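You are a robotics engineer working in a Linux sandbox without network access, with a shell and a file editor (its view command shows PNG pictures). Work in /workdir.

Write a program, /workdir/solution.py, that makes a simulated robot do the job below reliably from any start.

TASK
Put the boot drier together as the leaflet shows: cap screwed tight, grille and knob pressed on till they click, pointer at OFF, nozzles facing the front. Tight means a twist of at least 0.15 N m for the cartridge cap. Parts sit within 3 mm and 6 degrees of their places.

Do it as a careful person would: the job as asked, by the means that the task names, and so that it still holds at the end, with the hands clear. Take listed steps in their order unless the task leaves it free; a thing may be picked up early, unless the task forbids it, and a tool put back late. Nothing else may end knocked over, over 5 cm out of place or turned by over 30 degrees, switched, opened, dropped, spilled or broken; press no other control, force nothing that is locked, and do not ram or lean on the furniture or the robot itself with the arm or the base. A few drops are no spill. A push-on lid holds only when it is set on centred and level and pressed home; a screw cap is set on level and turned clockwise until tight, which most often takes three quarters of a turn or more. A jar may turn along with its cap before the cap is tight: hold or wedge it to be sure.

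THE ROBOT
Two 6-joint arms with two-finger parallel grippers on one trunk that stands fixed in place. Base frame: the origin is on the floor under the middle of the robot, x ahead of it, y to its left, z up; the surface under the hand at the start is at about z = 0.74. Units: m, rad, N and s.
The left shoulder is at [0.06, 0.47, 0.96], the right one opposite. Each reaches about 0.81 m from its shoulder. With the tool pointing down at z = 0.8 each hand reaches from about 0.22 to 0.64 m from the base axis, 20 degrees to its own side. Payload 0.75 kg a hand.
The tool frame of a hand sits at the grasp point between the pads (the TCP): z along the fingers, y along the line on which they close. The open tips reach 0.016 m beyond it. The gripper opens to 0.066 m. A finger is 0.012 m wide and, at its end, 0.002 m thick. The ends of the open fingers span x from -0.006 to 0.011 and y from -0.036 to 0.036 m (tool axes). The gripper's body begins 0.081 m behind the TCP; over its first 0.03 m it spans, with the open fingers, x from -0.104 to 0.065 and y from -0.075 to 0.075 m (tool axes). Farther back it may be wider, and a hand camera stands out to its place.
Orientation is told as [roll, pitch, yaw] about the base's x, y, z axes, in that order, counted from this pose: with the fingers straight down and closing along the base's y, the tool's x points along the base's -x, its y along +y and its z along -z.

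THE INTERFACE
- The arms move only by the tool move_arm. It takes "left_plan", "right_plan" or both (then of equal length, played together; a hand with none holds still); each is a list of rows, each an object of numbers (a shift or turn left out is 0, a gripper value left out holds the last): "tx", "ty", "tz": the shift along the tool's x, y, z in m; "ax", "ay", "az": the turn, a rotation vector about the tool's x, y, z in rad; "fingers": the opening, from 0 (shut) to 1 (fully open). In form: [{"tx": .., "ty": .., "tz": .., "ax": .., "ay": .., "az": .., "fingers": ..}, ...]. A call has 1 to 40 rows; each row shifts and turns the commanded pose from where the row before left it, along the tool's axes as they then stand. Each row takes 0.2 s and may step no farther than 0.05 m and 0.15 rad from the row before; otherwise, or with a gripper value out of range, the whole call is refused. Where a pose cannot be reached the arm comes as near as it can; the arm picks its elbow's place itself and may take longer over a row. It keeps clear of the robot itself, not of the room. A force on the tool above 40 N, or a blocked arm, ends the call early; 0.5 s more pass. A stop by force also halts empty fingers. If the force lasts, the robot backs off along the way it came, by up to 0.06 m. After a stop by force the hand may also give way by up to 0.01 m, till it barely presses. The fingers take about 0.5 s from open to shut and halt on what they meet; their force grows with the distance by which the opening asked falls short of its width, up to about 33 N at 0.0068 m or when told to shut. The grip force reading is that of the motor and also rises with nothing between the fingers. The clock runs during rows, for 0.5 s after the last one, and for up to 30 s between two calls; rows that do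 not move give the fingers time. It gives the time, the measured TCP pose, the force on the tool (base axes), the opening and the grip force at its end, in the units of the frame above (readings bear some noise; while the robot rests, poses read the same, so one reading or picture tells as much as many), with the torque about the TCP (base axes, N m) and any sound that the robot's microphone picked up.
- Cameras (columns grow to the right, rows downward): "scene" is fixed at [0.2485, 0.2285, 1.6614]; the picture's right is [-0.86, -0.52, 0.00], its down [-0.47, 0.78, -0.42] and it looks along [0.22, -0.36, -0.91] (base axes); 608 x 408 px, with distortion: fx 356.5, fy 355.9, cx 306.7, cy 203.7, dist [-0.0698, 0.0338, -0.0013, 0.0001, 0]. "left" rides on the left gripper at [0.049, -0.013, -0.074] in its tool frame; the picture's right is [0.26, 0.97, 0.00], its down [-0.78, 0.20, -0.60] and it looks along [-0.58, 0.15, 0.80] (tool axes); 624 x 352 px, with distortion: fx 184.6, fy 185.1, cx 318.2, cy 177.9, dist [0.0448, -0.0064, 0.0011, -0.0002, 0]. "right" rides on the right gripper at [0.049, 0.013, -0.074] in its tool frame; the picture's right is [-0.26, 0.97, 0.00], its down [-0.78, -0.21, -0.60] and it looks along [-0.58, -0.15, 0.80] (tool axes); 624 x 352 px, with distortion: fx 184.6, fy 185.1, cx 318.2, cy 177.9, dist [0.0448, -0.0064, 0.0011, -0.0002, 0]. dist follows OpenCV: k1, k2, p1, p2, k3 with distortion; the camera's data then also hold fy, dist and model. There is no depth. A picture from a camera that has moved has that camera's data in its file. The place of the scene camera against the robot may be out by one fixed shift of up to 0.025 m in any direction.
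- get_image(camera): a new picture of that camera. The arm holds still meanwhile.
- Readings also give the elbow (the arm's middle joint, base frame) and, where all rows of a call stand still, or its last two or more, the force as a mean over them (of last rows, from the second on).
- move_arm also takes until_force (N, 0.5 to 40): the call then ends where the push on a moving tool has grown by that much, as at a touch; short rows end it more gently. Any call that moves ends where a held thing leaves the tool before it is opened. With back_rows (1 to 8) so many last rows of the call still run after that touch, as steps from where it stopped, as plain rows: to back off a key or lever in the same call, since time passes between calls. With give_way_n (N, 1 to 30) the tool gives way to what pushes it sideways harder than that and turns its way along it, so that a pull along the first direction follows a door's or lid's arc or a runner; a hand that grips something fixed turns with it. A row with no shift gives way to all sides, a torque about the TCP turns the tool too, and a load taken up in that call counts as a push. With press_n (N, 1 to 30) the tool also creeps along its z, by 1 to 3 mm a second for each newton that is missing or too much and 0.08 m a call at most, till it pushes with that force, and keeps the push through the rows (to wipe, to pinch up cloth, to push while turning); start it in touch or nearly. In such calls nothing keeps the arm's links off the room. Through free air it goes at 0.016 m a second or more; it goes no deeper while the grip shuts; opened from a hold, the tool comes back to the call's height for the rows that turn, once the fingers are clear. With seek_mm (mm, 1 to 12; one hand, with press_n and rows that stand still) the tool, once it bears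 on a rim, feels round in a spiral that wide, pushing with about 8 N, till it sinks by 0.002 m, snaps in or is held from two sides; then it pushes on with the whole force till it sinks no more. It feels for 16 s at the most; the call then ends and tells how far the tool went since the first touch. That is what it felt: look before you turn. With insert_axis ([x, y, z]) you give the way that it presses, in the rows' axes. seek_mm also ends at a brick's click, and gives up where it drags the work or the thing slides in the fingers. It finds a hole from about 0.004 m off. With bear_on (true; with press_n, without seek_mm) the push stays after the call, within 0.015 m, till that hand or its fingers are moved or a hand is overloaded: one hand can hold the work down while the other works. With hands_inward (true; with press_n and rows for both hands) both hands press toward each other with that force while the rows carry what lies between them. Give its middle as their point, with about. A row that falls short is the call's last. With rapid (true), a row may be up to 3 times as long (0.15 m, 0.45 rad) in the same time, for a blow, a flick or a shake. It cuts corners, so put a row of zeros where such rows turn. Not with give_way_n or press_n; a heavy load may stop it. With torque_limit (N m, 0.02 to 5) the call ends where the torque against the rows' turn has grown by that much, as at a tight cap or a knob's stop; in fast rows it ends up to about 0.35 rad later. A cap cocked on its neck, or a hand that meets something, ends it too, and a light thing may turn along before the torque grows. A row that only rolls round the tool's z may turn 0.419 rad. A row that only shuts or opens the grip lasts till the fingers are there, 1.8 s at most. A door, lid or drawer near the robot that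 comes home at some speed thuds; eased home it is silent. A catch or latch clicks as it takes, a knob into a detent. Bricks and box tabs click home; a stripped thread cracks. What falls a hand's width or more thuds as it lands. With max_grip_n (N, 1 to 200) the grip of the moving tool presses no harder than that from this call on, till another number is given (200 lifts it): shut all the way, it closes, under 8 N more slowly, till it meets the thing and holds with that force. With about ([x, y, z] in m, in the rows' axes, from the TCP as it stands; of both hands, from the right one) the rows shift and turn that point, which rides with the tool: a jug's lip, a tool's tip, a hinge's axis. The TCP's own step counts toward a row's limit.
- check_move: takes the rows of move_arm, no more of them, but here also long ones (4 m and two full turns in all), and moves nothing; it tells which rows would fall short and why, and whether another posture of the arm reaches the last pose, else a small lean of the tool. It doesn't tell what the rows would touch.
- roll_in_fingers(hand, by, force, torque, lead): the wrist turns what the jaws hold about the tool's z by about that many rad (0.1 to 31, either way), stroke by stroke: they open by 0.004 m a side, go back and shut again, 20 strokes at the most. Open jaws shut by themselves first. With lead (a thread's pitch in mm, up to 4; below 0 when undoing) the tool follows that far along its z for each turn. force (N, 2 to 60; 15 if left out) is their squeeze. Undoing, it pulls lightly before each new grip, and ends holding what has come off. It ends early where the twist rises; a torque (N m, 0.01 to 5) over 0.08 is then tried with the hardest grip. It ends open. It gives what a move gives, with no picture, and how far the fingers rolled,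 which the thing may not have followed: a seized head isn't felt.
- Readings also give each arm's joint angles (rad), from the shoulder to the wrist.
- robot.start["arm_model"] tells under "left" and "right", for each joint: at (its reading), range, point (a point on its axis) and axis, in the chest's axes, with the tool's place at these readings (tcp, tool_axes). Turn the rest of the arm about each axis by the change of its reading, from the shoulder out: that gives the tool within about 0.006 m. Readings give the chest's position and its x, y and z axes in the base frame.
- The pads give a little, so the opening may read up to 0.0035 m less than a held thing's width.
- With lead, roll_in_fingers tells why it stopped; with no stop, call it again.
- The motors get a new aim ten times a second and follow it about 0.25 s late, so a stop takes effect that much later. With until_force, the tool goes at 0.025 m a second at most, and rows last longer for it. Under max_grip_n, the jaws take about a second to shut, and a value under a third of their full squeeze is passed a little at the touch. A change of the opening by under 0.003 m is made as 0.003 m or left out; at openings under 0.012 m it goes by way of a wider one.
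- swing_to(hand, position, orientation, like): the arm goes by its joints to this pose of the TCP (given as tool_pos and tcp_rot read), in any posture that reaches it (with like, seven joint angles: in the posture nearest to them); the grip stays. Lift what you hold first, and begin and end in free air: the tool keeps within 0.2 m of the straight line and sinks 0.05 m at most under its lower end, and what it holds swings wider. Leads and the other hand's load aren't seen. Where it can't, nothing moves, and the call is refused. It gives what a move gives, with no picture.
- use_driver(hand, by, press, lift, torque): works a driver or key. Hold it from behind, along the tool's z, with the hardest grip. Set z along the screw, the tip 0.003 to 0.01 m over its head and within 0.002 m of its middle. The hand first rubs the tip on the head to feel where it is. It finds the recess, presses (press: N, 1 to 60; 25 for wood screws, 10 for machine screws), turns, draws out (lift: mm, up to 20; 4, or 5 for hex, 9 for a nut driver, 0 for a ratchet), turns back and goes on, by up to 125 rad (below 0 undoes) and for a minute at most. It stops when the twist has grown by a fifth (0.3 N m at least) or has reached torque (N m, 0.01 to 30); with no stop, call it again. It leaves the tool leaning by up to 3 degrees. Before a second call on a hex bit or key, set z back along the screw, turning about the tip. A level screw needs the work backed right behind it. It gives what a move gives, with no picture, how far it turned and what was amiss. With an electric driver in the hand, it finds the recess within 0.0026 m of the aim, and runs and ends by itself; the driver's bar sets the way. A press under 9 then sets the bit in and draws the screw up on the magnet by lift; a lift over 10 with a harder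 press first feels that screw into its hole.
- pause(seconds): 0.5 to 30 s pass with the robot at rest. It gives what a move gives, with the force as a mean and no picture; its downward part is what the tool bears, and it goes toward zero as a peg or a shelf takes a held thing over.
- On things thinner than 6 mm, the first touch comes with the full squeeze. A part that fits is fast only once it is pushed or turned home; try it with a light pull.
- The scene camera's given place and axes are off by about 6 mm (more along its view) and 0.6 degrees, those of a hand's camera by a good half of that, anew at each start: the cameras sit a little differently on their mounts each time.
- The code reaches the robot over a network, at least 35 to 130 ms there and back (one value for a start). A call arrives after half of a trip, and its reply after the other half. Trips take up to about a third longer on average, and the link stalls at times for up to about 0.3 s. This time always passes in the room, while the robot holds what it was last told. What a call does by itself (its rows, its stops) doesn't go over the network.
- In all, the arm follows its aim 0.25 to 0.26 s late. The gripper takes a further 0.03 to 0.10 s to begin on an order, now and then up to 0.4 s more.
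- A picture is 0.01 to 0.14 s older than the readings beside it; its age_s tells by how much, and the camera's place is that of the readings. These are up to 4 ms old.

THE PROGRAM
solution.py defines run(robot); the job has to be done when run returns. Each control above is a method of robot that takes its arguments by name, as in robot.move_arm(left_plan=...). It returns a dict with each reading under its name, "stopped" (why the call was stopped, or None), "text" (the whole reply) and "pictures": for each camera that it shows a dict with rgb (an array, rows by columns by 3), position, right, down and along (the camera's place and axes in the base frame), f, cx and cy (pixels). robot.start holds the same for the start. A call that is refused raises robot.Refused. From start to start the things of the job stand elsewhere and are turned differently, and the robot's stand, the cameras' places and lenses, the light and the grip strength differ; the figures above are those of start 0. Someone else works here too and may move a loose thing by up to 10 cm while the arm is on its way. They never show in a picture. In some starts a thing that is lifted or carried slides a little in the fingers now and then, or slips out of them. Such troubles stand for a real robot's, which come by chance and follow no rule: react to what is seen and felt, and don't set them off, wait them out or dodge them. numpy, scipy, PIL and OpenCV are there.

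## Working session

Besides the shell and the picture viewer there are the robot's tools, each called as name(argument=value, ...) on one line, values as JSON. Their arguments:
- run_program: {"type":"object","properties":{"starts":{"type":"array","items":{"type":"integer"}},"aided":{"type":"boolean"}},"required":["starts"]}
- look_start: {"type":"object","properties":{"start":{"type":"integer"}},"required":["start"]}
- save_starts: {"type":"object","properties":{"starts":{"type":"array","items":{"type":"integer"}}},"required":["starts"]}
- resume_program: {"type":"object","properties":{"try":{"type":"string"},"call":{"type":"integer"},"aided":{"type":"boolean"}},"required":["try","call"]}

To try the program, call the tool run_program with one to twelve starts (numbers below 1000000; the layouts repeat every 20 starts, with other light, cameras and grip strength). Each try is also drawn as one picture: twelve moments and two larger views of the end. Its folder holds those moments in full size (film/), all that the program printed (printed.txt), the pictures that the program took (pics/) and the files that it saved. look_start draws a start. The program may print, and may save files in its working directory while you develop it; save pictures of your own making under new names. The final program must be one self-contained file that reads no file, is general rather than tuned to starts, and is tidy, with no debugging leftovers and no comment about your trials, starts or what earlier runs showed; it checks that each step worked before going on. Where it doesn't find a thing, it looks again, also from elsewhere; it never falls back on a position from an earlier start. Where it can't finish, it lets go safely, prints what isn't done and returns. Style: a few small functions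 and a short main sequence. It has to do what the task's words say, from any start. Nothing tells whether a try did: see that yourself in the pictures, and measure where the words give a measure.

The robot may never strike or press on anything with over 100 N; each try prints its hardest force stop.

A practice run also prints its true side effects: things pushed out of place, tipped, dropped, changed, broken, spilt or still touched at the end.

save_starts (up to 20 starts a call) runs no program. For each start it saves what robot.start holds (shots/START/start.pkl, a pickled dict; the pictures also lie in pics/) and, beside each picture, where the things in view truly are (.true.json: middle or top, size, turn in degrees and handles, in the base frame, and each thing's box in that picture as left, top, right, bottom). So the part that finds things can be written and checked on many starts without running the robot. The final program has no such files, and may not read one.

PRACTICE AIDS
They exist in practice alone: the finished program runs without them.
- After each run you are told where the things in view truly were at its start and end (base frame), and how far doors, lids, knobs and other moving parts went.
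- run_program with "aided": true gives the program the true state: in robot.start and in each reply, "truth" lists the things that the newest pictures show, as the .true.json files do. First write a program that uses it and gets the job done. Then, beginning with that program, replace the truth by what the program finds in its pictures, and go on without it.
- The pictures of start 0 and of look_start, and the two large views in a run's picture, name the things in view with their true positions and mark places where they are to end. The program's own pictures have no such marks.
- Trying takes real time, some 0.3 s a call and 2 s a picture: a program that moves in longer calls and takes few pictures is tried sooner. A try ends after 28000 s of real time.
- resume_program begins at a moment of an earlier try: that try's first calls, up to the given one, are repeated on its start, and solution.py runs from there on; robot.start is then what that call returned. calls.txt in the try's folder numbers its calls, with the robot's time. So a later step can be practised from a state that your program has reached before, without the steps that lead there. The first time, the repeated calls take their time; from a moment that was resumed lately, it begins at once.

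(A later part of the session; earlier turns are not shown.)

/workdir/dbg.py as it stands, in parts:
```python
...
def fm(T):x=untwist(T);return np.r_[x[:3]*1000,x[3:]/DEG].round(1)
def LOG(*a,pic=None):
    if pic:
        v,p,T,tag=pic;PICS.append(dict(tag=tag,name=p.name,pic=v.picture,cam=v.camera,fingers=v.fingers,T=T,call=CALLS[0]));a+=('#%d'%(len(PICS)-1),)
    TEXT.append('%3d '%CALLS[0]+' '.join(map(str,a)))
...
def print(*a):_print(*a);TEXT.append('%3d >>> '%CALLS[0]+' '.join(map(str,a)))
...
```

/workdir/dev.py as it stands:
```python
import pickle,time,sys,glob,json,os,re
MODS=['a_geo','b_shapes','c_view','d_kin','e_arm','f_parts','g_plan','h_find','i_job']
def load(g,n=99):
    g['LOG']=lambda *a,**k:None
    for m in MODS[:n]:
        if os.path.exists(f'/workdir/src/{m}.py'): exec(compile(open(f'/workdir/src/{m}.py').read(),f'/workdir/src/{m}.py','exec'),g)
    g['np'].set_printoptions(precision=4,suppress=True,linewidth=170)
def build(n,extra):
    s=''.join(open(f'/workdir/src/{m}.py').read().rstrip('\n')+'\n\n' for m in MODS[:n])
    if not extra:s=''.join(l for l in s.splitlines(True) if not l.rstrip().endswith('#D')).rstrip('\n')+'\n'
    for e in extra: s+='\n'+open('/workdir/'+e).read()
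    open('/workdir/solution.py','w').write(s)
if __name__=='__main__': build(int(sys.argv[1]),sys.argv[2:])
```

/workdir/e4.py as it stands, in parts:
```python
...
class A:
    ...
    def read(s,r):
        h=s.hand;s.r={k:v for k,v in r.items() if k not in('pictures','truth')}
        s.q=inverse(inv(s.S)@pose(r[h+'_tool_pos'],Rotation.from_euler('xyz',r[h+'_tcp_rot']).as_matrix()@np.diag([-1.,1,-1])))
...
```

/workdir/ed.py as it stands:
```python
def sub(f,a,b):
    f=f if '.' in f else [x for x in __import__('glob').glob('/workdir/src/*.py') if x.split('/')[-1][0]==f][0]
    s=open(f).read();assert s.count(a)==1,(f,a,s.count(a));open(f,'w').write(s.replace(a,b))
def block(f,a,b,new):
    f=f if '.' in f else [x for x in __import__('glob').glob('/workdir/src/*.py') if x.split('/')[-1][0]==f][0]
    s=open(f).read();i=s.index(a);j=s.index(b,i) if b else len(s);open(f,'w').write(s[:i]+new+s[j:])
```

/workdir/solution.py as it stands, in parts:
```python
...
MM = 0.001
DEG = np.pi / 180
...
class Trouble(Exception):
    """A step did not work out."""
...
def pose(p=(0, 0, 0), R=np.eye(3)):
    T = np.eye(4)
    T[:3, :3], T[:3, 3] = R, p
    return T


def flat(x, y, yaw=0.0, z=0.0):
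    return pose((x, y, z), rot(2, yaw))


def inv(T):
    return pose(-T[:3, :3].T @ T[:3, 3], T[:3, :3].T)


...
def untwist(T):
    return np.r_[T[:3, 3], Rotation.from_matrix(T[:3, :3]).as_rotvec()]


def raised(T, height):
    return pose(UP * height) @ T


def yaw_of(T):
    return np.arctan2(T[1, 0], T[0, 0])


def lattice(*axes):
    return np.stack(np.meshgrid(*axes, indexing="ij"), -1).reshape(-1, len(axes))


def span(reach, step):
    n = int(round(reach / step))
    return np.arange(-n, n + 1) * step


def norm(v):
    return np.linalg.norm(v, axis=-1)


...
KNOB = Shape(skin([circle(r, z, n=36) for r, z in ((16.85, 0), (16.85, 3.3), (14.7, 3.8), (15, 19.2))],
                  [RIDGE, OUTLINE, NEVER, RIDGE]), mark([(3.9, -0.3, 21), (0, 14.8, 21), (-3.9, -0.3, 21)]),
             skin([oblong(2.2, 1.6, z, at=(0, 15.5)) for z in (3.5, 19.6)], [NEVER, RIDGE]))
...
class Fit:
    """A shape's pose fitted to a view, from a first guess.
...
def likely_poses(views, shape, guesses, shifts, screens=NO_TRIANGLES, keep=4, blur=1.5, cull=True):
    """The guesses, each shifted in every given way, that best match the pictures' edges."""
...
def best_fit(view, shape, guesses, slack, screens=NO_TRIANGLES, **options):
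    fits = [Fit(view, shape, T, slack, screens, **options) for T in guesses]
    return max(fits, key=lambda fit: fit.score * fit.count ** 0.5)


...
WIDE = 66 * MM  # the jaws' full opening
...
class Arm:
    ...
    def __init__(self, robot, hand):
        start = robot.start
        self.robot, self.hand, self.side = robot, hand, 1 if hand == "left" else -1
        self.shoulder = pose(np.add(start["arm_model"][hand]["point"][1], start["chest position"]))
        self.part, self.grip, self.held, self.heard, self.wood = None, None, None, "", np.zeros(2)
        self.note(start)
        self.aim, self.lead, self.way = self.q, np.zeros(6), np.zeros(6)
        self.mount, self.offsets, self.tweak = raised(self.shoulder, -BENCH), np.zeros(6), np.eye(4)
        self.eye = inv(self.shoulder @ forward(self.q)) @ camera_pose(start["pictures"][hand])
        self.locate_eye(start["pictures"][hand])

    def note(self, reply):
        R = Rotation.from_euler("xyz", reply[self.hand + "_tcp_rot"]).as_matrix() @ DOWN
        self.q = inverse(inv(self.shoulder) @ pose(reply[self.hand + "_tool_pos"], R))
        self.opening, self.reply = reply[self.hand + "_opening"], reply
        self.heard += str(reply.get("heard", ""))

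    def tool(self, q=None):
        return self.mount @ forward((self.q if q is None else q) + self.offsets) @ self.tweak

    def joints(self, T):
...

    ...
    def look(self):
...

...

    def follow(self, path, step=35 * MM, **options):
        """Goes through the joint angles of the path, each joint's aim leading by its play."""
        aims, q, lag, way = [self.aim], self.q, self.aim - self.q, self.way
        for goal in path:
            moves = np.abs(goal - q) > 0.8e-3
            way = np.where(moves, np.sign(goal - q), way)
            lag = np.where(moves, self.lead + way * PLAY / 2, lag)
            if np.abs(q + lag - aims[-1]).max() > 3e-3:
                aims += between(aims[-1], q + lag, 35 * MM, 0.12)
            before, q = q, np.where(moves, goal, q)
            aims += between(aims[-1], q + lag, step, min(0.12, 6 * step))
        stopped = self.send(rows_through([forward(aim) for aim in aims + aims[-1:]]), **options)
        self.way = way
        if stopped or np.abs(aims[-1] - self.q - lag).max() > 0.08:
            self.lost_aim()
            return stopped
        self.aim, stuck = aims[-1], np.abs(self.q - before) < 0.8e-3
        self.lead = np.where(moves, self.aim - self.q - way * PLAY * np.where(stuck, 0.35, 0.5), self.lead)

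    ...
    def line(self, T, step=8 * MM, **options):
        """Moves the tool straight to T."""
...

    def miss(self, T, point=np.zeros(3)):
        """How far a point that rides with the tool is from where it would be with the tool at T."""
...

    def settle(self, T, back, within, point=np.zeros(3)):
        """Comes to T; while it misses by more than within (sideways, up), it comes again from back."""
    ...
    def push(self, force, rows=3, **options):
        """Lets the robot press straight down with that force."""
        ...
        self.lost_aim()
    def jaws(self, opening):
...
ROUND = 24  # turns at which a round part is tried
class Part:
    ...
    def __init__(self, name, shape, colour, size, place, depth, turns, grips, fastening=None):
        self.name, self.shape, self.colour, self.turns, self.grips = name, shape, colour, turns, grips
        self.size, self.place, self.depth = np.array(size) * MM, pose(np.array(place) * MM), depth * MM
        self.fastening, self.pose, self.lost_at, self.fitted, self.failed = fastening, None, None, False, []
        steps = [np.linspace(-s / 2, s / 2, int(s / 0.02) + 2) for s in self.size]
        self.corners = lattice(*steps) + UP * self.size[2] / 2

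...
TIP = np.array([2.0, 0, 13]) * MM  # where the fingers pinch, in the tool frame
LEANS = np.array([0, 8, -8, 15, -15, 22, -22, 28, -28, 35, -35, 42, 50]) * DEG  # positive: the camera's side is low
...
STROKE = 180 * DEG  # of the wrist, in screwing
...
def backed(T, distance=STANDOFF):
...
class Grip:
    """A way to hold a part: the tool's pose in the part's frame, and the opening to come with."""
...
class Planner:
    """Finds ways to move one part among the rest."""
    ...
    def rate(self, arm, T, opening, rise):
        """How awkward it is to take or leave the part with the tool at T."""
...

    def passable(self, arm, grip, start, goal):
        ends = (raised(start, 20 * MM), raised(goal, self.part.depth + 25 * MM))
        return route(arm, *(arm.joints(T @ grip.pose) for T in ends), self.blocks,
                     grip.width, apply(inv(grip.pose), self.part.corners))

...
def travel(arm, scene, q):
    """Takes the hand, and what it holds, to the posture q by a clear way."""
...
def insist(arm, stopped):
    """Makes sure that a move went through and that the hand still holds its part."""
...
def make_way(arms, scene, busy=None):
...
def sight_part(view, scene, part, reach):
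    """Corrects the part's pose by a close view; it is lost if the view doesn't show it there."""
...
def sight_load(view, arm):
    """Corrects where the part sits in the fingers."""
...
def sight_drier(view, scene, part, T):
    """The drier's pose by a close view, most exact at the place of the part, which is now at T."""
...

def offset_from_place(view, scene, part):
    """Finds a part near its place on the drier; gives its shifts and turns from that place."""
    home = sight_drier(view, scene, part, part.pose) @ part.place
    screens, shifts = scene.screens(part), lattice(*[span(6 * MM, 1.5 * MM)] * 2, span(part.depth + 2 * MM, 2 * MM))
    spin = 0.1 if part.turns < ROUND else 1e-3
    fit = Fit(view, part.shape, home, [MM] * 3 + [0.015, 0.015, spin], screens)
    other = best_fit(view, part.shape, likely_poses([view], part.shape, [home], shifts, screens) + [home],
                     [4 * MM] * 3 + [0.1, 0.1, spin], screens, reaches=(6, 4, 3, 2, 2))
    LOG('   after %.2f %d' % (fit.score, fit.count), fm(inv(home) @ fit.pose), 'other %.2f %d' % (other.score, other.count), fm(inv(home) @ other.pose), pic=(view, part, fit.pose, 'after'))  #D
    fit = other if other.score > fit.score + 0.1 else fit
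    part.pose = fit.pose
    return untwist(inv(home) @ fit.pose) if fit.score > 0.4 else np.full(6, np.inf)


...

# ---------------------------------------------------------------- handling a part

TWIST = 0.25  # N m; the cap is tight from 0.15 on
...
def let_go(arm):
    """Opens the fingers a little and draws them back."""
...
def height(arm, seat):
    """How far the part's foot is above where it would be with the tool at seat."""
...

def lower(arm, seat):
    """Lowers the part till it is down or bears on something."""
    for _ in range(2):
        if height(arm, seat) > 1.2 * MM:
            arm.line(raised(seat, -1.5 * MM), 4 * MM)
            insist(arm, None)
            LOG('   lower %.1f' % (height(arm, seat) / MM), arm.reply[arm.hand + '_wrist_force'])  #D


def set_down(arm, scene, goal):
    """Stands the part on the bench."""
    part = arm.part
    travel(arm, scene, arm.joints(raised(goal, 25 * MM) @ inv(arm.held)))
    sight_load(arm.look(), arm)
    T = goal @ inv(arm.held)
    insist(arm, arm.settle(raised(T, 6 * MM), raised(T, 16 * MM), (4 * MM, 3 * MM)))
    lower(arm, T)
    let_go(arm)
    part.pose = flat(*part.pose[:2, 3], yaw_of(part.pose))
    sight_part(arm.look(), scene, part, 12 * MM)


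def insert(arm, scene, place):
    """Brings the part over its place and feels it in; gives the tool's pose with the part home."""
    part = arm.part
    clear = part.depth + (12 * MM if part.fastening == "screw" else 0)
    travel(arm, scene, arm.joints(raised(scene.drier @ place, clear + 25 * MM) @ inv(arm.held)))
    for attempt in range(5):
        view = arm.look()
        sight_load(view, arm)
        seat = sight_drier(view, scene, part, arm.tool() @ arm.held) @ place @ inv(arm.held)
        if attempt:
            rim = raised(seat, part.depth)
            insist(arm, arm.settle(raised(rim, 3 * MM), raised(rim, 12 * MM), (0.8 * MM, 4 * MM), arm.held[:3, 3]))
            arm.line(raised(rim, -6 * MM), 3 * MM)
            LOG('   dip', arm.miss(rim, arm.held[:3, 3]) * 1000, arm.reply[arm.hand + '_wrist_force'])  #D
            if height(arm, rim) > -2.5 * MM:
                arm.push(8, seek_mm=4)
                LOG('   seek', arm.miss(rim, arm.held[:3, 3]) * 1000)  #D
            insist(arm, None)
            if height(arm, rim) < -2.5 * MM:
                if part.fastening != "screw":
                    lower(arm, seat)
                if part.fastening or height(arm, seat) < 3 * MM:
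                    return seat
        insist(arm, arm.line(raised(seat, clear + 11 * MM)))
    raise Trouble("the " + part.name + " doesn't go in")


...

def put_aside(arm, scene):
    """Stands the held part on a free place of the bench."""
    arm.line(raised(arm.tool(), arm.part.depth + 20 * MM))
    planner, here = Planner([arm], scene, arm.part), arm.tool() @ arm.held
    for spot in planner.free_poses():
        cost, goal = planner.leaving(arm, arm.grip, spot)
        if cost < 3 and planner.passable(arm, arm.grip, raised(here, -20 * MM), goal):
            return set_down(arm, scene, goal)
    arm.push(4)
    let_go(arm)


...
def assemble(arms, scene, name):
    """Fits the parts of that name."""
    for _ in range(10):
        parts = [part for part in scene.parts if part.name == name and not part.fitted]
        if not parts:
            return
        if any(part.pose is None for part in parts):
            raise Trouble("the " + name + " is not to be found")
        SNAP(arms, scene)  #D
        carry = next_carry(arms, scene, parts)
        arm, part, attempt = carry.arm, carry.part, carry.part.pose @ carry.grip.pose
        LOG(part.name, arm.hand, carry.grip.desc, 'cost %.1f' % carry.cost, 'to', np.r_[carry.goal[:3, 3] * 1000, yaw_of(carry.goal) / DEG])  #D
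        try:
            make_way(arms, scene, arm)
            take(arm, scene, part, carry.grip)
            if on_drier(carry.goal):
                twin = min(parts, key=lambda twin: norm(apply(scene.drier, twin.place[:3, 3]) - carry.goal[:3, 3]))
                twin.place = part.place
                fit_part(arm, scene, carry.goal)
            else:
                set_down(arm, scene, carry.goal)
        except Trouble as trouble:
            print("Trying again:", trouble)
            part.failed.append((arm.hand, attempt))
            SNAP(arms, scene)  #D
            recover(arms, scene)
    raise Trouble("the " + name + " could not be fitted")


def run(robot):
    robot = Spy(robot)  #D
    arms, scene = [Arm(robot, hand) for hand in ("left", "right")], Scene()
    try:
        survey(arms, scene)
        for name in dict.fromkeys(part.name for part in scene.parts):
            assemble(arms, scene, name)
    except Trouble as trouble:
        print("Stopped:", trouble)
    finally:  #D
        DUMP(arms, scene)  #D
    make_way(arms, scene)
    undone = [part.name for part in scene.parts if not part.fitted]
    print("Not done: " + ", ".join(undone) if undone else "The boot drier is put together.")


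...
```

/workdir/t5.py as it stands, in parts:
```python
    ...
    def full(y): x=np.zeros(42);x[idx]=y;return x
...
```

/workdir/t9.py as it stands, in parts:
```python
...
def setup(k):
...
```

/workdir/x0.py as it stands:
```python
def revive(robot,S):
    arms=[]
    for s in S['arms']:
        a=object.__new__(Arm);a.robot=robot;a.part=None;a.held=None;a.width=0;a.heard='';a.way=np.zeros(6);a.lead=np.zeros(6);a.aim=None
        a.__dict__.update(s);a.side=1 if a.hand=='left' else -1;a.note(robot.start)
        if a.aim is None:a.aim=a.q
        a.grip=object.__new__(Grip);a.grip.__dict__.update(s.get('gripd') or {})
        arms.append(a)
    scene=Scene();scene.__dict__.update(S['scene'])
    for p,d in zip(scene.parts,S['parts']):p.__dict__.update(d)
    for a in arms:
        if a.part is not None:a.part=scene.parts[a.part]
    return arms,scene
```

```bash
cd /workdir && python3 - <<'E'
from ed import *
sub('e','''    def follow(self, path, step=35 * MM, **options):
        """Goes through the joint angles of the path, each joint's aim leading by its play."""''','''    def follow(self, path, step=35 * MM, touching=False, **options):
        """Goes through the joint angles of the path, each joint's aim leading by its play.

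        Unless it may be touching something, it learns from where it ends how far the aims must lead.
        """''')
sub('e','''self.lead = np.where(moves, self.aim''','''self.lead = np.where(moves & (not touching), self.aim''')
block('i','def offset_from_place','# ---------------------------------------------------------------- handling','''def offset_from_place(view, scene, part, place):
    """Finds a part near a place on the drier; gives its shifts and turns from that place."""
    home = sight_drier(view, scene, part, part.pose) @ place
    screens, shifts = scene.screens(part), lattice(*[span(6 * MM, 1.5 * MM)] * 2, span(part.depth + 2 * MM, 2 * MM))
    spin = 0.1 if part.turns < ROUND else 1e-3
    fit = Fit(view, part.shape, home, [MM] * 3 + [0.015, 0.015, spin], screens)
    other = best_fit(view, part.shape, likely_poses([view], part.shape, [home], shifts, screens) + [home],
                     [4 * MM] * 3 + [0.1, 0.1, spin], screens, reaches=(6, 4, 3, 2, 2))
    LOG('   after %.2f %d' % (fit.score, fit.count), fm(inv(home) @ fit.pose), 'other %.2f %d' % (other.score, other.count), fm(inv(home) @ other.pose), pic=(view, part, fit.pose, 'after'))  #D
    fit = other if other.score > fit.score + 0.1 else fit
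    part.pose = fit.pose
    return untwist(inv(home) @ fit.pose) if fit.score > 0.4 else np.full(6, np.inf)


def in_place(arm, scene, part, high=0.0, turn=5 * DEG):
    """Whether the part is in its place, or that high above it; in doubt it looks again from farther off."""
    for again in (False, True):
        if again:
            arm.line(backed(arm.tool(), 25 * MM))
        off = offset_from_place(arm.look(), scene, part, raised(part.place, high))
        if norm(off[:2]) < 3 * MM and off[2] < 2.5 * MM and norm(off[3:5]) < 4.5 * DEG and abs(off[5]) < turn:
            return True
    return False


''')
block('i','def lower(arm, seat)','def insert(','''def lower(arm, seat):
    """Lowers the part till it bears on something."""
    if height(arm, seat) > 7 * MM:
        arm.line(raised(seat, 4 * MM), 4 * MM, touching=True)
    arm.push(4, 4)
    LOG('   lower %.1f' % (height(arm, seat) / MM), arm.reply[arm.hand + '_wrist_force'])  #D
    insist(arm, None)


def set_down(arm, scene, goal):
    """Stands the part on the bench."""
    part = arm.part
    travel(arm, scene, arm.joints(raised(goal, 25 * MM) @ inv(arm.held)))
    sight_load(arm.look(), arm)
    T = goal @ inv(arm.held)
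    insist(arm, arm.settle(raised(T, 7 * MM), raised(T, 17 * MM), (4 * MM, 3 * MM)))
    lower(arm, T)
    let_go(arm)
    part.pose = flat(*part.pose[:2, 3], yaw_of(part.pose))
    sight_part(arm.look(), scene, part, 12 * MM)


def sight_seat(arm, scene):
    """The tool's pose with the held part home in its place, by a new look at both."""
    view, part = arm.look(), arm.part
    sight_load(view, arm)
    return sight_drier(view, scene, part, arm.tool() @ arm.held) @ part.place @ inv(arm.held)


''')
block('i','def insert(','def put_aside','''def insert(arm, scene):
    """Brings the part over its place and feels it in; gives the tool's pose with the part home."""
    part = arm.part
    clear = part.depth + (23 if part.fastening == "screw" else 11) * MM
    travel(arm, scene, arm.joints(raised(scene.drier @ part.place, clear + 14 * MM) @ inv(arm.held)))
    seat = sight_seat(arm, scene)
    for _ in range(4):
        insist(arm, arm.line(raised(seat, clear)))
        seat = sight_seat(arm, scene)
        rim = raised(seat, part.depth)
        insist(arm, arm.settle(raised(rim, 3 * MM), raised(rim, 12 * MM), (0.8 * MM, 4 * MM), arm.held[:3, 3]))
        arm.line(raised(rim, -6 * MM), 3 * MM, touching=True)
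        LOG('   dip', arm.miss(rim, arm.held[:3, 3]) * 1000, arm.reply[arm.hand + '_wrist_force'])  #D
        if height(arm, rim) > -2.5 * MM:
            arm.push(8, seek_mm=4)
            LOG('   seek', arm.miss(rim, arm.held[:3, 3]) * 1000)  #D
        insist(arm, None)
        if height(arm, rim) < -2.5 * MM:
            if not part.fastening:
                lower(arm, seat)
            if part.fastening or height(arm, seat) < part.depth / 2:
                return seat
    raise Trouble("the " + part.name + " doesn't go in")


# ---------------------------------------------------------------- fastening

def press(arm, forces):
    """Presses down harder each time till something clicks; tells whether it has."""
    for force in forces:
        if not arm.clicked:
            arm.push(force, 6)
            LOG('   press', force, arm.tool()[:3, 3] * 1000, arm.reply[arm.hand + '_wrist_force'], arm.clicked)  #D
    arm.push(2)
    return arm.clicked


def straighten(arm, scene):
    """Turns the held part, loose in its place, till it points the right way."""
    for _ in range(3):
        home, now = sight_seat(arm, scene) @ arm.held, arm.tool() @ arm.held
        askew = yaw_of(inv(home) @ now)
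        LOG('   askew %.1f' % (askew / DEG), fm(inv(home) @ now))  #D
        if abs(askew) < 1.5 * DEG or arm.clicked:
            return
        arm.line(now @ flat(0, 0, -askew) @ inv(arm.held), touching=True)


def press_on_top(arms, scene, part):
    """Presses the loose part with shut fingertips on its middle; tells whether it clicked."""
    arm, grip = Planner(arms, scene, part).pressing()
    LOG('   on top', arm.hand, grip.desc)  #D
    make_way(arms, scene, arm)
    travel(arm, scene, arm.joints(backed(part.pose @ grip.pose, 50 * MM)))
    if not in_place(arm, scene, part, high=2 * MM, turn=(2.5 if part.turns == 1 else 4) * DEG):
        raise Trouble("the " + part.name + " doesn't sit right for pressing")
    T, arm.clicked = part.pose @ grip.pose, False
    arm.jaws(0)
    insist(arm, arm.settle(T, raised(T, 10 * MM), (1.2 * MM, 3 * MM), TIP))
    LOG('   from', arm.tool()[:3, 3] * 1000)  #D
    press(arm, (14, 22, 30, 30))
    arm.line(backed(T))
    arm.jaws(WIDE)
    return arm, arm.clicked


def click_home(arms, arm, scene):
    """Presses the part on till it clicks: in the grip as hard as that holds, then from above."""
    part = arm.part
    straighten(arm, scene)
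    clicked = press(arm, (12, 18) if part.shape is KNOB else (14, 22, 30))
    let_go(arm)
    if not clicked:
        part.pose = scene.drier @ part.place
        arm, clicked = press_on_top(arms, scene, part)
    if not clicked:
        in_place(arm, scene, part)
        raise Trouble("the " + part.name + " doesn't click")
    return arm


def roll(arm, angle):
    """Turns the wrist; gives how far it went, and whether the twist stopped it."""
    before = arm.q[5]
    stopped = arm.follow([arm.q + np.eye(6)[5] * angle], 14 * MM, True, torque_limit=TWIST if angle > 0 else 4 * TWIST)
    LOG('   stroke %.2f' % (arm.q[5] - before), arm.tool()[:3, 3] * 1000, arm.reply[arm.hand + '_torque'], arm.reply[arm.hand + '_wrist_force'], '%.1f' % (arm.opening / MM))  #D
    return arm.q[5] - before, "torque" in str(stopped)


def stroke(arm, home, angle):
    """Takes a new hold on the cap and turns it clockwise by that angle."""
    start = home @ flat(0, 0, angle / 2) @ arm.grip.pose
    arm.jaws(arm.grip.width + 14 * MM)
    arm.follow([arm.joints(raised(start, 10 * MM))])
    arm.settle(start, raised(start, 10 * MM), (1.5 * MM, 3.5 * MM))
    arm.jaws(0)
    return roll(arm, angle)


def screw_tight(arm, scene, seat):
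    """Turns the cap till it stands up to the twist twice in a row; a cap that binds too high is undone."""
    part, home = arm.part, seat @ arm.held
    strokes = [roll(arm, STROKE / 2) if seat[2, 2] < -np.cos(2.5 * DEG) else (0, False)]
    tight = False
    while not tight and len(strokes) < 10:
        strokes.append(stroke(arm, home, STROKE))
        tight = strokes[-2][1] and strokes[-1][1] and strokes[-1][0] < 0.5
    let_go(arm)
    part.pose = home
    if in_place(arm, scene, part) and tight:
        return
    for _ in range(min(int(sum(turn for turn, _ in strokes) / STROKE) + 1, 5)):
        stroke(arm, home, -STROKE)
    arm.part = part
    let_go(arm)
    part.pose = home
    in_place(arm, scene, part)
    raise Trouble("the " + part.name + " doesn't screw down")


def fit_part(arms, arm, scene):
    """Puts the held part in its place, fastens it, and checks it."""
    part, arm.clicked = arm.part, False
    seat = insert(arm, scene)
    if part.fastening == "screw":
        screw_tight(arm, scene, seat)
    elif part.fastening == "click":
        part.askew = not in_place(click_home(arms, arm, scene), scene, part, turn=6 * DEG)
    else:
        let_go(arm)
        if not in_place(arm, scene, part):
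            raise Trouble("the " + part.name + " is not in its place")
    part.pose, part.fitted = scene.drier @ part.place, True


# ---------------------------------------------------------------- the job

''')
sub('i','''                twin.place = part.place
                fit_part(arm, scene, carry.goal)''','''                twin.place, part.place = part.place, inv(scene.drier) @ carry.goal
                fit_part(arms, arm, scene)''')
sub('i','if not part.fitted]\n    print("Not','if not part.fitted or part.askew]\n    print("Not')
sub('f','''        self.fastening, self.pose, self.lost_at, self.fitted, self.failed = fastening, None, None, False, []
''','''        self.fastening, self.pose, self.lost_at = fastening, None, None
        self.fitted, self.askew, self.failed = False, False, []
''')
sub('e','''self.part, self.grip, self.held, self.heard, self.wood = None, None, None, "", np.zeros(2)''','''self.part, self.grip, self.held, self.clicked, self.wood = None, None, None, False, np.zeros(2)''')
sub('e','''        self.heard += str(reply.get("heard", ""))
''','''        self.clicked |= any(sound in str(reply.get("heard")) for sound in ("snap", "click"))
''')
sub('g','''    def passable(self''','''    def pressing(self):
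        """The arm and the grip with which shut fingertips get over the part's middle most upright."""
        grips = [Grip(angle, 0, (0, 0, self.part.size[2] + 8 * MM), 0, lean, 0)
                 for angle in range(0, 360, 15) for lean in LEANS]
        return min(itertools.product(self.arms, grips), key=lambda pair: 3 * pair[1].cost + self.rate(
            pair[0], self.part.pose @ pair[1].pose, WIDE, 30 * MM))

    def passable(self''')
sub('x0.py',"a.heard=''","a.clicked=False")
E
python3 dev.py 9 dbg.py; python3 -c "
import ast;ast.parse(open('/workdir/solution.py').read())"; cat > t27.py <<'E'
from t9 import *
arms,sc=setup(19)
for i in (1,5):
    p=sc.parts[i];p.pose=p.place;t=time.time();a,g=Planner(arms,sc,p).pressing();print(a.hand,g.desc,time.time()-t)
E
python3 t27.py
```

```text
right angle 135 w 0 h 23 aside 0 ahead 0 lean 22 open 0 0.27158546447753906
right angle 30 w 0 h 28 aside 0 ahead 0 lean 0 open 0 0.48992252349853516
```

run_program(starts=[64,65,66,67,68,69,70,71])

```text
start 64: the program ran to its end; ended at 762 s after 380 calls; force stops 1, the hardest at 40 N; side effects: none; picture: runs/020_start64/film.png
truly, at the start (base frame, m): boot drier base middle [0.415, 0.015, 0.775], turned -90.0 degrees; pleated air filter middle [0.552, 0.066, 0.75], turned 164.0 degrees; scent cartridge middle [0.289, 0.215, 0.765], turned -141.0 degrees; drip catcher middle [0.37, -0.237, 0.749], turned -71.0 degrees; air duct middle [0.55, 0.242, 0.819], turned -83.0 degrees; shoe nozzle middle [0.473, 0.215, 0.774], turned 166.0 degrees; air duct middle [0.518, -0.25, 0.819], turned 171.0 degrees; shoe nozzle middle [0.525, -0.167, 0.774], turned 148.0 degrees; duct brace middle [0.264, 0.034, 0.747], turned -86.0 degrees;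 filter grille middle [0.37, 0.253, 0.747], turned -100.0 degrees; cartridge cap middle [0.458, 0.295, 0.753], turned -92.0 degrees; timer knob middle [0.269, -0.192, 0.75], turned -173.0 degrees; suede brush middle [0.368, -0.365, 0.749], turned -90.0 degrees; red polish tin middle [0.285, -0.365, 0.748], turned -90.0 degrees; spare laces middle [0.445, -0.365, 0.748], turned -90.0 degrees; suede eraser middle [0.522, -0.365, 0.748], turned -90.0 degrees
truly, at the end (base frame, m): boot drier base middle [0.415, 0.015, 0.775], turned -90.0 degrees; pleated air filter middle [0.456, 0.014, 0.799], turned 90.0 degrees; drip catcher middle [0.375, 0.015, 0.802], turned 90.0 degrees; air duct middle [0.455, 0.095, 0.853], turned -90.0 degrees; shoe nozzle middle [0.453, 0.095, 0.947], turned -90.0 degrees; air duct middle [0.456, -0.065, 0.853], turned -90.0 degrees; shoe nozzle middle [0.454, -0.065, 0.947], turned -90.0 degrees; duct brace middle [0.456, 0.015, 0.906], turned 90.0 degrees; filter grille middle [0.455, 0.015, 0.808], turned 90.0 degrees; cartridge cap middle [0.375, 0.112, 0.814], turned -173.0 degrees; timer knob middle [0.371, -0.082, 0.811], turned -88.0 degrees; tongue of the washed left trainer middle [0.412, 0.502, 0.828], turned to -0.0 degrees (shut 0.0, open 50.0); green lace strap middle [0.295, 0.387, 0.757], turned -90.0 degrees; white lace strap middle [0.335, 0.387, 0.757], turned -90.0 degrees; red lace strap middle [0.375, 0.387, 0.757], turned -90.0 degrees; red polish tin middle [0.285, -0.365, 0.748], turned -90.0 degrees
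truly, parts that move: tongue of the washed left trainer turns from 0 (shut) to 50 (open) degrees: -0 at the start, -0 to -0 on the way, -0 at the end; brown box left front ear turns from 90 (shut) to 0 (open) degrees: -0 at the start, -0 to -0 on the way, -0 at the end; brown box left back ear turns from 90 (shut) to 0 (open) degrees: 0 at the start, 0 to 0 on the way, 0 at the end
Trying again: the right hand stopped: stopped in row 7 (right hand): the force on the tool passed its limit at 40 N (the readings are from after the stop); the commanded pose is now the measured one
calls 379 real 796 s
The boot drier is put together.

start 65: the program ran to its end; ended at 677 s after 348 calls; force stops 0; side effects: none; picture: runs/020_start65/film.png
truly, at the start (base frame, m): boot drier base middle [0.412, -0.001, 0.775], turned -87.0 degrees; pleated air filter middle [0.295, 0.223, 0.75], turned -82.0 degrees; scent cartridge middle [0.229, 0.195, 0.765], turned 17.0 degrees; drip catcher middle [0.364, -0.234, 0.749], turned -90.0 degrees; air duct middle [0.557, -0.121, 0.819], turned -175.0 degrees; shoe nozzle middle [0.45, 0.216, 0.774], turned -85.0 degrees; air duct middle [0.548, 0.106, 0.819], turned 97.0 degrees; shoe nozzle middle [0.443, -0.196, 0.774], turned -67.0 degrees; duct brace middle [0.277, 0.041, 0.747], turned -94.0 degrees; filter grille middle [0.375, 0.231, 0.747], turned -83.0 degrees; cartridge cap middle [0.465, 0.29, 0.753], turned -81.0 degrees; timer knob middle [0.292, -0.211, 0.75], turned -157.0 degrees; red lace strap middle [0.375, 0.387, 0.757], turned -90.0 degrees; white lace strap middle [0.335, 0.387, 0.757], turned -90.0 degrees; blue lace strap middle [0.415, 0.387, 0.757], turned -90.0 degrees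; green lace strap middle [0.295, 0.387, 0.757], turned -90.0 degrees
truly, at the end (base frame, m): boot drier base middle [0.412, -0.001, 0.775], turned -87.0 degrees; pleated air filter middle [0.452, 0.001, 0.799], turned 93.0 degrees; drip catcher middle [0.372, -0.003, 0.802], turned 93.0 degrees; air duct middle [0.456, -0.079, 0.853], turned -87.0 degrees; shoe nozzle middle [0.446, 0.081, 0.947], turned -87.0 degrees; air duct middle [0.448, 0.081, 0.853], turned 93.0 degrees; shoe nozzle middle [0.453, -0.08, 0.947], turned -87.0 degrees; duct brace middle [0.452, 0.001, 0.906], turned 93.0 degrees; filter grille middle [0.452, 0.001, 0.808], turned -87.0 degrees; cartridge cap middle [0.367, 0.094, 0.814], turned -174.0 degrees; timer knob middle [0.373, -0.1, 0.811], turned -88.0 degrees; tongue of the washed left trainer middle [0.412, 0.502, 0.828], turned to -0.0 degrees (shut 0.0, open 50.0); green lace strap middle [0.295, 0.387, 0.757], turned -90.0 degrees; white lace strap middle [0.335, 0.387, 0.757], turned -90.0 degrees; red polish tin middle [0.285, -0.365, 0.748], turned -90.0 degrees; brown box left front ear middle [0.31, -0.467, 0.741], turned to -0.0 degrees (shut 90.0, open 0.0)
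truly, parts that move: tongue of the washed left trainer turns from 0 (shut) to 50 (open) degrees: -0 at the start, -0 to -0 on the way, -0 at the end; brown box left side turns from 90 (shut) to 0 (open) degrees: 0 at the start, 0 to 0 on the way, 0 at the end; brown box left front ear turns from 90 (shut) to 0 (open) degrees: -0 at the start, -0 to -0 on the way, -0 at the end; brown box left lid wing turns from 90 (shut) to 0 (open) degrees: 0 at the start, 0 to 0 on the way, 0 at the end
calls 347 real 706 s
The boot drier is put together.

start 66: the program ran to its end; ended at 820 s after 423 calls; force stops 2, the hardest at 48 N; side effects: none; picture: runs/020_start66/film.png
truly, at the start (base frame, m): boot drier base middle [0.368, 0.021, 0.775], turned -88.0 degrees; pleated air filter middle [0.214, 0.171, 0.75], turned -77.0 degrees; scent cartridge middle [0.504, 0.062, 0.765], turned 41.0 degrees; drip catcher middle [0.339, -0.225, 0.749], turned -89.0 degrees; air duct middle [0.303, 0.299, 0.819], turned 75.0 degrees; shoe nozzle middle [0.466, 0.21, 0.774], turned 174.0 degrees; air duct middle [0.507, -0.099, 0.819], turned 77.0 degrees; shoe nozzle middle [0.425, -0.199, 0.774], turned 53.0 degrees; duct brace middle [0.214, -0.007, 0.747], turned -95.0 degrees; filter grille middle [0.325, 0.211, 0.747], turned -175.0 degrees; cartridge cap middle [0.379, 0.289, 0.753], turned 11.0 degrees; timer knob middle [0.264, -0.157, 0.75], turned 84.0 degrees; leaflet middle [0.634, 0.015, 0.88], turned -90.0 degrees; yellow lace strap middle [0.405, 0.387, 0.757], turned -90.0 degrees; blue lace strap middle [0.365, 0.387, 0.757], turned -90.0 degrees; red lace strap middle [0.325, 0.387, 0.757], turned -90.0 degrees
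truly, at the end (base frame, m): boot drier base middle [0.368, 0.021, 0.775], turned -88.0 degrees; pleated air filter middle [0.408, 0.022, 0.799], turned 92.0 degrees; drip catcher middle [0.328, 0.019, 0.802], turned -88.0 degrees; air duct middle [0.404, 0.102, 0.853], turned -88.0 degrees; shoe nozzle middle [0.402, 0.102, 0.947], turned -88.0 degrees; air duct middle [0.411, -0.057, 0.853], turned 92.0 degrees; shoe nozzle middle [0.408, -0.057, 0.947], turned -88.0 degrees; duct brace middle [0.408, 0.022, 0.906], turned 92.0 degrees; filter grille middle [0.408, 0.022, 0.808], turned -87.0 degrees; cartridge cap middle [0.324, 0.116, 0.814], turned -88.0 degrees; timer knob middle [0.328, -0.078, 0.811], turned -87.0 degrees; tongue of the washed left trainer middle [0.362, 0.502, 0.828], turned to -0.0 degrees (shut 0.0, open 50.0); green lace strap middle [0.245, 0.387, 0.757], turned -90.0 degrees; white lace strap middle [0.285, 0.387, 0.757], turned -90.0 degrees; red polish tin middle [0.235, -0.365, 0.748], turned -90.0 degrees; red lace strap middle [0.325, 0.387, 0.757], turned -90.0 degrees
truly, parts that move: tongue of the washed left trainer turns from 0 (shut) to 50 (open) degrees: -0 at the start, -0 to -0 on the way, -0 at the end; brown box left back ear turns from 90 (shut) to 0 (open) degrees: 0 at the start, 0 to 0 on the way, 0 at the end
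Trying again: the left hand stopped: stopped in row 6 (left hand): the force on the tool passed its limit at 48 N (the readings are from after the stop); the commanded pose is now the measured one
Trying again: the left hand stopped: stopped in row 6 (left hand): the force on the tool passed its limit at 42 N (the readings are from after the stop); the commanded pose is now the measured one
calls 422 real 909 s
The boot drier is put together.

start 67: the program ran to its end; ended at 826 s after 403 calls; force stops 0; side effects: none; picture: runs/020_start67/film.png
truly, at the start (base frame, m): boot drier base middle [0.464, -0.068, 0.775], turned -91.0 degrees; pleated air filter middle [0.32, 0.122, 0.75], turned -87.0 degrees; scent cartridge middle [0.558, 0.134, 0.765], turned 87.0 degrees; drip catcher middle [0.408, -0.304, 0.749], turned -97.0 degrees; air duct middle [0.601, 0.04, 0.819], turned 72.0 degrees; shoe nozzle middle [0.497, 0.113, 0.774], turned -111.0 degrees; air duct middle [0.589, -0.344, 0.819], turned 115.0 degrees; shoe nozzle middle [0.497, -0.312, 0.774], turned -56.0 degrees; duct brace middle [0.313, -0.115, 0.747], turned -82.0 degrees; filter grille middle [0.405, 0.137, 0.747], turned -106.0 degrees; cartridge cap middle [0.487, 0.189, 0.753], turned -77.0 degrees; timer knob middle [0.324, -0.289, 0.75], turned -137.0 degrees; green lace strap middle [0.345, 0.287, 0.757], turned -90.0 degrees; white lace strap middle [0.385, 0.287, 0.757], turned -90.0 degrees; red lace strap middle [0.425, 0.287, 0.757], turned -90.0 degrees; blue lace strap middle [0.465, 0.287, 0.757], turned -90.0 degrees
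truly, at the end (base frame, m): boot drier base middle [0.466, -0.072, 0.775], turned -91.0 degrees; pleated air filter middle [0.506, -0.073, 0.799], turned -91.0 degrees; drip catcher middle [0.427, -0.07, 0.802], turned -91.0 degrees; air duct middle [0.508, 0.008, 0.853], turned 88.0 degrees; shoe nozzle middle [0.506, 0.008, 0.947], turned -92.0 degrees; air duct middle [0.504, -0.152, 0.853], turned -91.0 degrees; shoe nozzle middle [0.502, -0.152, 0.947], turned -91.0 degrees; duct brace middle [0.507, -0.072, 0.906], turned 89.0 degrees; filter grille middle [0.506, -0.073, 0.808], turned -90.0 degrees; cartridge cap middle [0.428, 0.026, 0.814], turned 153.0 degrees; timer knob middle [0.42, -0.168, 0.811], turned -93.0 degrees; red polish tin middle [0.335, -0.465, 0.748], turned -90.0 degrees; green lace strap middle [0.345, 0.287, 0.757], turned -90.0 degrees; white lace strap middle [0.385, 0.287, 0.757], turned -90.0 degrees; suede brush middle [0.418, -0.465, 0.749], turned -90.0 degrees
truly, parts that move: tongue of the washed left trainer turns from 0 (shut) to 50 (open) degrees: -0 at the start, -0 to -0 on the way, -0 at the end; brown box left front ear turns from 90 (shut) to 0 (open) degrees: -0 at the start, -0 to -0 on the way, -0 at the end; brown box left back ear turns from 90 (shut) to 0 (open) degrees: 0 at the start, 0 to 0 on the way, 0 at the end
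calls 402 real 882 s
The boot drier is put together.

start 68: the program ran to its end; ended at 777 s after 396 calls; force stops 0; side effects: none; picture: runs/020_start68/film.png
truly, at the start (base frame, m): boot drier base middle [0.365, -0.035, 0.775], turned -90.0 degrees; pleated air filter middle [0.209, 0.204, 0.75], turned -101.0 degrees; scent cartridge middle [0.545, 0.235, 0.765], turned 107.0 degrees; drip catcher middle [0.322, -0.239, 0.749], turned 130.0 degrees; air duct middle [0.503, -0.08, 0.819], turned 164.0 degrees; shoe nozzle middle [0.466, 0.153, 0.774], turned 92.0 degrees; air duct middle [0.495, -0.206, 0.819], turned -166.0 degrees; shoe nozzle middle [0.421, -0.256, 0.774], turned -22.0 degrees; duct brace middle [0.207, -0.059, 0.747], turned -91.0 degrees; filter grille middle [0.325, 0.194, 0.747], turned -90.0 degrees; cartridge cap middle [0.409, 0.235, 0.753], turned -76.0 degrees; timer knob middle [0.203, -0.258, 0.75], turned -133.0 degrees; suede brush middle [0.318, -0.415, 0.749], turned -90.0 degrees; spare laces middle [0.395, -0.415, 0.748], turned -90.0 degrees; red polish tin middle [0.235, -0.415, 0.748], turned -90.0 degrees; suede eraser middle [0.472, -0.415, 0.748], turned -90.0 degrees
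truly, at the end (base frame, m): boot drier base middle [0.365, -0.034, 0.775], turned -90.0 degrees; pleated air filter middle [0.405, -0.034, 0.799], turned 91.0 degrees; drip catcher middle [0.325, -0.034, 0.802], turned -90.0 degrees; air duct middle [0.405, 0.047, 0.853], turned -90.0 degrees; shoe nozzle middle [0.402, 0.047, 0.947], turned -90.0 degrees; air duct middle [0.405, -0.113, 0.853], turned -90.0 degrees; shoe nozzle middle [0.403, -0.113, 0.947], turned -89.0 degrees; duct brace middle [0.405, -0.033, 0.906], turned 91.0 degrees; filter grille middle [0.405, -0.034, 0.808], turned 91.0 degrees; cartridge cap middle [0.325, 0.063, 0.814], turned -145.0 degrees; timer knob middle [0.321, -0.131, 0.811], turned -90.0 degrees; tongue of the washed left trainer middle [0.362, 0.452, 0.828], turned to -0.0 degrees (shut 0.0, open 50.0); green lace strap middle [0.245, 0.337, 0.757], turned -90.0 degrees; white lace strap middle [0.285, 0.337, 0.757], turned -90.0 degrees; red polish tin middle [0.235, -0.415, 0.748], turned -90.0 degrees; washed left trainer middle [0.36, 0.454, 0.801], turned 90.0 degrees
truly, parts that move: tongue of the washed left trainer turns from 0 (shut) to 50 (open) degrees: -0 at the start, -0 to -0 on the way, -0 at the end; brown box left front ear turns from 90 (shut) to 0 (open) degrees: -0 at the start, -0 to -0 on the way, -0 at the end
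Trying again: the knob doesn't sit right for pressing
calls 395 real 844 s
The boot drier is put together.

start 69: the program crashed; ended at 638 s after 259 calls; force stops 3, the hardest at 44 N; side effects: bd cap is still touched; bd cartridge does not stay where it was left; picture: runs/020_start69/film.png
truly, at the start (base frame, m): boot drier base middle [0.462, 0.07, 0.775], turned -91.0 degrees; pleated air filter middle [0.336, 0.29, 0.75], turned -90.0 degrees; scent cartridge middle [0.588, 0.16, 0.765], turned -48.0 degrees; drip catcher middle [0.4, -0.22, 0.749], turned -16.0 degrees; air duct middle [0.596, 0.028, 0.819], turned 120.0 degrees; shoe nozzle middle [0.511, 0.272, 0.774], turned -130.0 degrees; air duct middle [0.562, -0.243, 0.819], turned -3.0 degrees; shoe nozzle middle [0.516, -0.115, 0.774], turned -51.0 degrees; duct brace middle [0.326, 0.04, 0.747], turned -84.0 degrees; filter grille middle [0.404, 0.28, 0.747], turned -96.0 degrees; cartridge cap middle [0.5, 0.343, 0.753], turned -90.0 degrees; timer knob middle [0.431, -0.127, 0.75], turned -43.0 degrees; suede brush middle [0.418, -0.315, 0.749], turned -90.0 degrees; red polish tin middle [0.335, -0.315, 0.748], turned -90.0 degrees; spare laces middle [0.495, -0.315, 0.748], turned -90.0 degrees; suede eraser middle [0.572, -0.315, 0.748], turned -90.0 degrees
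truly, at the end (base frame, m): boot drier base middle [0.458, 0.091, 0.787], turned -116.0 degrees; pleated air filter middle [0.495, 0.072, 0.806], turned 64.0 degrees; drip catcher middle [0.4, -0.22, 0.749], turned -16.0 degrees; air duct middle [0.597, 0.027, 0.82], turned 120.0 degrees; shoe nozzle middle [0.439, 0.276, 0.774], turned -135.0 degrees; air duct middle [0.562, -0.243, 0.819], turned -3.0 degrees; shoe nozzle middle [0.516, -0.119, 0.774], turned -49.0 degrees; duct brace middle [0.319, 0.04, 0.747], turned -88.0 degrees; filter grille middle [0.496, 0.071, 0.814], turned 64.0 degrees; cartridge cap middle [0.467, 0.193, 0.833], turned -66.0 degrees; timer knob middle [0.431, -0.127, 0.75], turned -43.0 degrees; blue lace strap middle [0.465, 0.437, 0.757], turned -90.0 degrees; yellow lace strap middle [0.505, 0.437, 0.757], turned -90.0 degrees; white lace strap middle [0.385, 0.437, 0.757], turned -90.0 degrees; green lace strap middle [0.345, 0.437, 0.757], turned -90.0 degrees; leaflet middle [0.738, 0.03, 0.88], turned -90.0 degrees
truly, parts that move: tongue of the washed left trainer turns from 0 (shut) to 50 (open) degrees: -0 at the start, -0 to -0 on the way, -0 at the end; brown box left front ear turns from 90 (shut) to 0 (open) degrees: -0 at the start, -0 to -0 on the way, -0 at the end; brown box inner wall turns from 90 (shut) to 0 (open) degrees: 0 at the start, 0 to 0 on the way, 0 at the end; brown box wall top turns from 90 (shut) to 0 (open) degrees: -0 at the start, -0 to -0 on the way, -0 at the end
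Trying again: the cap doesn't screw down
Trying again: the left hand stopped: stopped in row 16 (left hand): the arm was blocked; the commanded pose is now the measured one
Stopped: the left hand stopped: stopped in row 4 (left hand): the force on the tool passed its limit at 40 N (the readings are from after the stop); the commanded pose is now the measured one
calls 258 real 639 s
Traceback (most recent call last):
  File "solution.py", line 1531, in run
    make_way(arms, scene)
    ~~~~~~~~^^^^^^^^^^^^^
  File "solution.py", line 1149, in make_way
    travel(arm, scene, resting(arm))
    ~~~~~~^^^^^^^^^^^^^^^^^^^^^^^^^^
  File "solution.py", line 1128, in travel
    insist(arm, arm.follow(path) if path else "there is no clear way")
    ~~~~~~^^^^^^^^^^^^^^^^^^^^^^^^^^^^^^^^^^^^^^^^^^^^^^^^^^^^^^^^^^^^
  File "solution.py", line 1139, in insist
    raise Trouble("the " + arm.hand + " hand stopped: " + stopped)
<run_path>.Trouble: the left hand stopped: stopped in row 5 (left hand): the force on the tool passed its limit at 40 N (the readings are from after the stop); the commanded pose is now the measured one

start 70: the program ran to its end; ended at 788 s after 385 calls; force stops 0; side effects: none; picture: runs/020_start70/film.png
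truly, at the start (base frame, m): boot drier base middle [0.373, 0.078, 0.775], turned -89.0 degrees; pleated air filter middle [0.226, 0.265, 0.75], turned -71.0 degrees; scent cartridge middle [0.503, 0.054, 0.765], turned 82.0 degrees; drip catcher middle [0.305, -0.164, 0.749], turned 88.0 degrees; air duct middle [0.503, 0.183, 0.819], turned 150.0 degrees; shoe nozzle middle [0.464, 0.263, 0.774], turned 71.0 degrees; air duct middle [0.502, -0.124, 0.819], turned 132.0 degrees; shoe nozzle middle [0.411, -0.105, 0.774], turned -79.0 degrees; duct brace middle [0.217, 0.059, 0.747], turned -86.0 degrees; filter grille middle [0.325, 0.282, 0.747], turned 96.0 degrees; cartridge cap middle [0.397, 0.335, 0.753], turned -95.0 degrees; timer knob middle [0.225, -0.104, 0.75], turned -120.0 degrees; suede brush middle [0.318, -0.315, 0.749], turned -90.0 degrees; spare laces middle [0.395, -0.315, 0.748], turned -90.0 degrees; red polish tin middle [0.235, -0.315, 0.748], turned -90.0 degrees; suede eraser middle [0.472, -0.315, 0.748], turned -90.0 degrees
truly, at the end (base frame, m): boot drier base middle [0.374, 0.081, 0.775], turned -88.0 degrees; pleated air filter middle [0.414, 0.082, 0.799], turned 92.0 degrees; drip catcher middle [0.334, 0.08, 0.802], turned -88.0 degrees; air duct middle [0.411, 0.162, 0.853], turned 92.0 degrees; shoe nozzle middle [0.409, 0.162, 0.947], turned -88.0 degrees; air duct middle [0.417, 0.003, 0.853], turned 92.0 degrees; shoe nozzle middle [0.414, 0.003, 0.947], turned -88.0 degrees; duct brace middle [0.414, 0.082, 0.906], turned 92.0 degrees; filter grille middle [0.414, 0.082, 0.808], turned 92.0 degrees; cartridge cap middle [0.33, 0.177, 0.814], turned 108.0 degrees; timer knob middle [0.333, -0.017, 0.811], turned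 -87.0 degrees; green lace strap middle [0.245, 0.437, 0.757], turned -90.0 degrees; white lace strap middle [0.285, 0.437, 0.757], turned -90.0 degrees; red lace strap middle [0.325, 0.437, 0.757], turned -90.0 degrees; brown box left front ear middle [0.26, -0.417, 0.741], turned to -0.0 degrees (shut 90.0, open 0.0); blue lace strap middle [0.365, 0.437, 0.757], turned -90.0 degrees
truly, parts that move: tongue of the washed left trainer turns from 0 (shut) to 50 (open) degrees: -0 at the start, -0 to -0 on the way, -0 at the end; brown box left front ear turns from 90 (shut) to 0 (open) degrees: -0 at the start, -0 to -0 on the way, -0 at the end; brown box wall top turns from 90 (shut) to 0 (open) degrees: -0 at the start, -0 to -0 on the way, -0 at the end
calls 384 real 831 s
The boot drier is put together.

start 71: the program ran to its end; ended at 761 s after 392 calls; force stops 0; side effects: none; picture: runs/020_start71/film.png
truly, at the start (base frame, m): boot drier base middle [0.411, 0.06, 0.775], turned -92.0 degrees; pleated air filter middle [0.288, 0.311, 0.75], turned -77.0 degrees; scent cartridge middle [0.533, 0.193, 0.765], turned 15.0 degrees; drip catcher middle [0.387, -0.172, 0.749], turned -83.0 degrees; air duct middle [0.565, 0.35, 0.819], turned 17.0 degrees; shoe nozzle middle [0.542, 0.254, 0.774], turned -25.0 degrees; air duct middle [0.546, 0.089, 0.819], turned -31.0 degrees; shoe nozzle middle [0.492, -0.15, 0.774], turned -82.0 degrees; duct brace middle [0.271, 0.061, 0.747], turned -86.0 degrees; filter grille middle [0.375, 0.301, 0.747], turned 78.0 degrees; cartridge cap middle [0.467, 0.283, 0.753], turned -101.0 degrees; timer knob middle [0.258, -0.093, 0.75], turned -124.0 degrees; red lace strap middle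 [0.375, 0.437, 0.757], turned -90.0 degrees; white lace strap middle [0.335, 0.437, 0.757], turned -90.0 degrees; blue lace strap middle [0.415, 0.437, 0.757], turned -90.0 degrees; green lace strap middle [0.295, 0.437, 0.757], turned -90.0 degrees
truly, at the end (base frame, m): boot drier base middle [0.411, 0.06, 0.775], turned -92.0 degrees; pleated air filter middle [0.451, 0.058, 0.799], turned -92.0 degrees; drip catcher middle [0.371, 0.06, 0.802], turned 88.0 degrees; air duct middle [0.454, 0.138, 0.853], turned 88.0 degrees; shoe nozzle middle [0.452, 0.138, 0.947], turned -92.0 degrees; air duct middle [0.449, -0.022, 0.853], turned -92.0 degrees; shoe nozzle middle [0.447, -0.021, 0.947], turned -92.0 degrees; duct brace middle [0.452, 0.059, 0.906], turned 88.0 degrees; filter grille middle [0.451, 0.059, 0.808], turned -92.0 degrees; cartridge cap middle [0.374, 0.158, 0.814], turned -154.0 degrees; timer knob middle [0.365, -0.036, 0.811], turned -91.0 degrees; tongue of the washed left trainer middle [0.411, 0.552, 0.828], turned to -0.0 degrees (shut 0.0, open 50.0); green lace strap middle [0.295, 0.437, 0.757], turned -90.0 degrees; white lace strap middle [0.335, 0.437, 0.757], turned -90.0 degrees; red lace strap middle [0.375, 0.437, 0.757], turned -90.0 degrees; brown box left front ear middle [0.311, -0.417, 0.741], turned to -0.0 degrees (shut 90.0, open 0.0)
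truly, parts that move: tongue of the washed left trainer turns from 0 (shut) to 50 (open) degrees: -0 at the start, -0 to -0 on the way, -0 at the end; brown box left front ear turns from 90 (shut) to 0 (open) degrees: -0 at the start, -0 to -0 on the way, -0 at the end; brown box inner wall turns from 90 (shut) to 0 (open) degrees: 0 at the start, 0 to 0 on the way, 0 at the end; brown box left side turns from 90 (shut) to 0 (open) degrees: 0 at the start, 0 to 0 on the way, 0 at the end
Trying again: the drip catcher is not in the fingers
Trying again: the air duct is no longer where it was
calls 391 real 801 s
The boot drier is put together.
```

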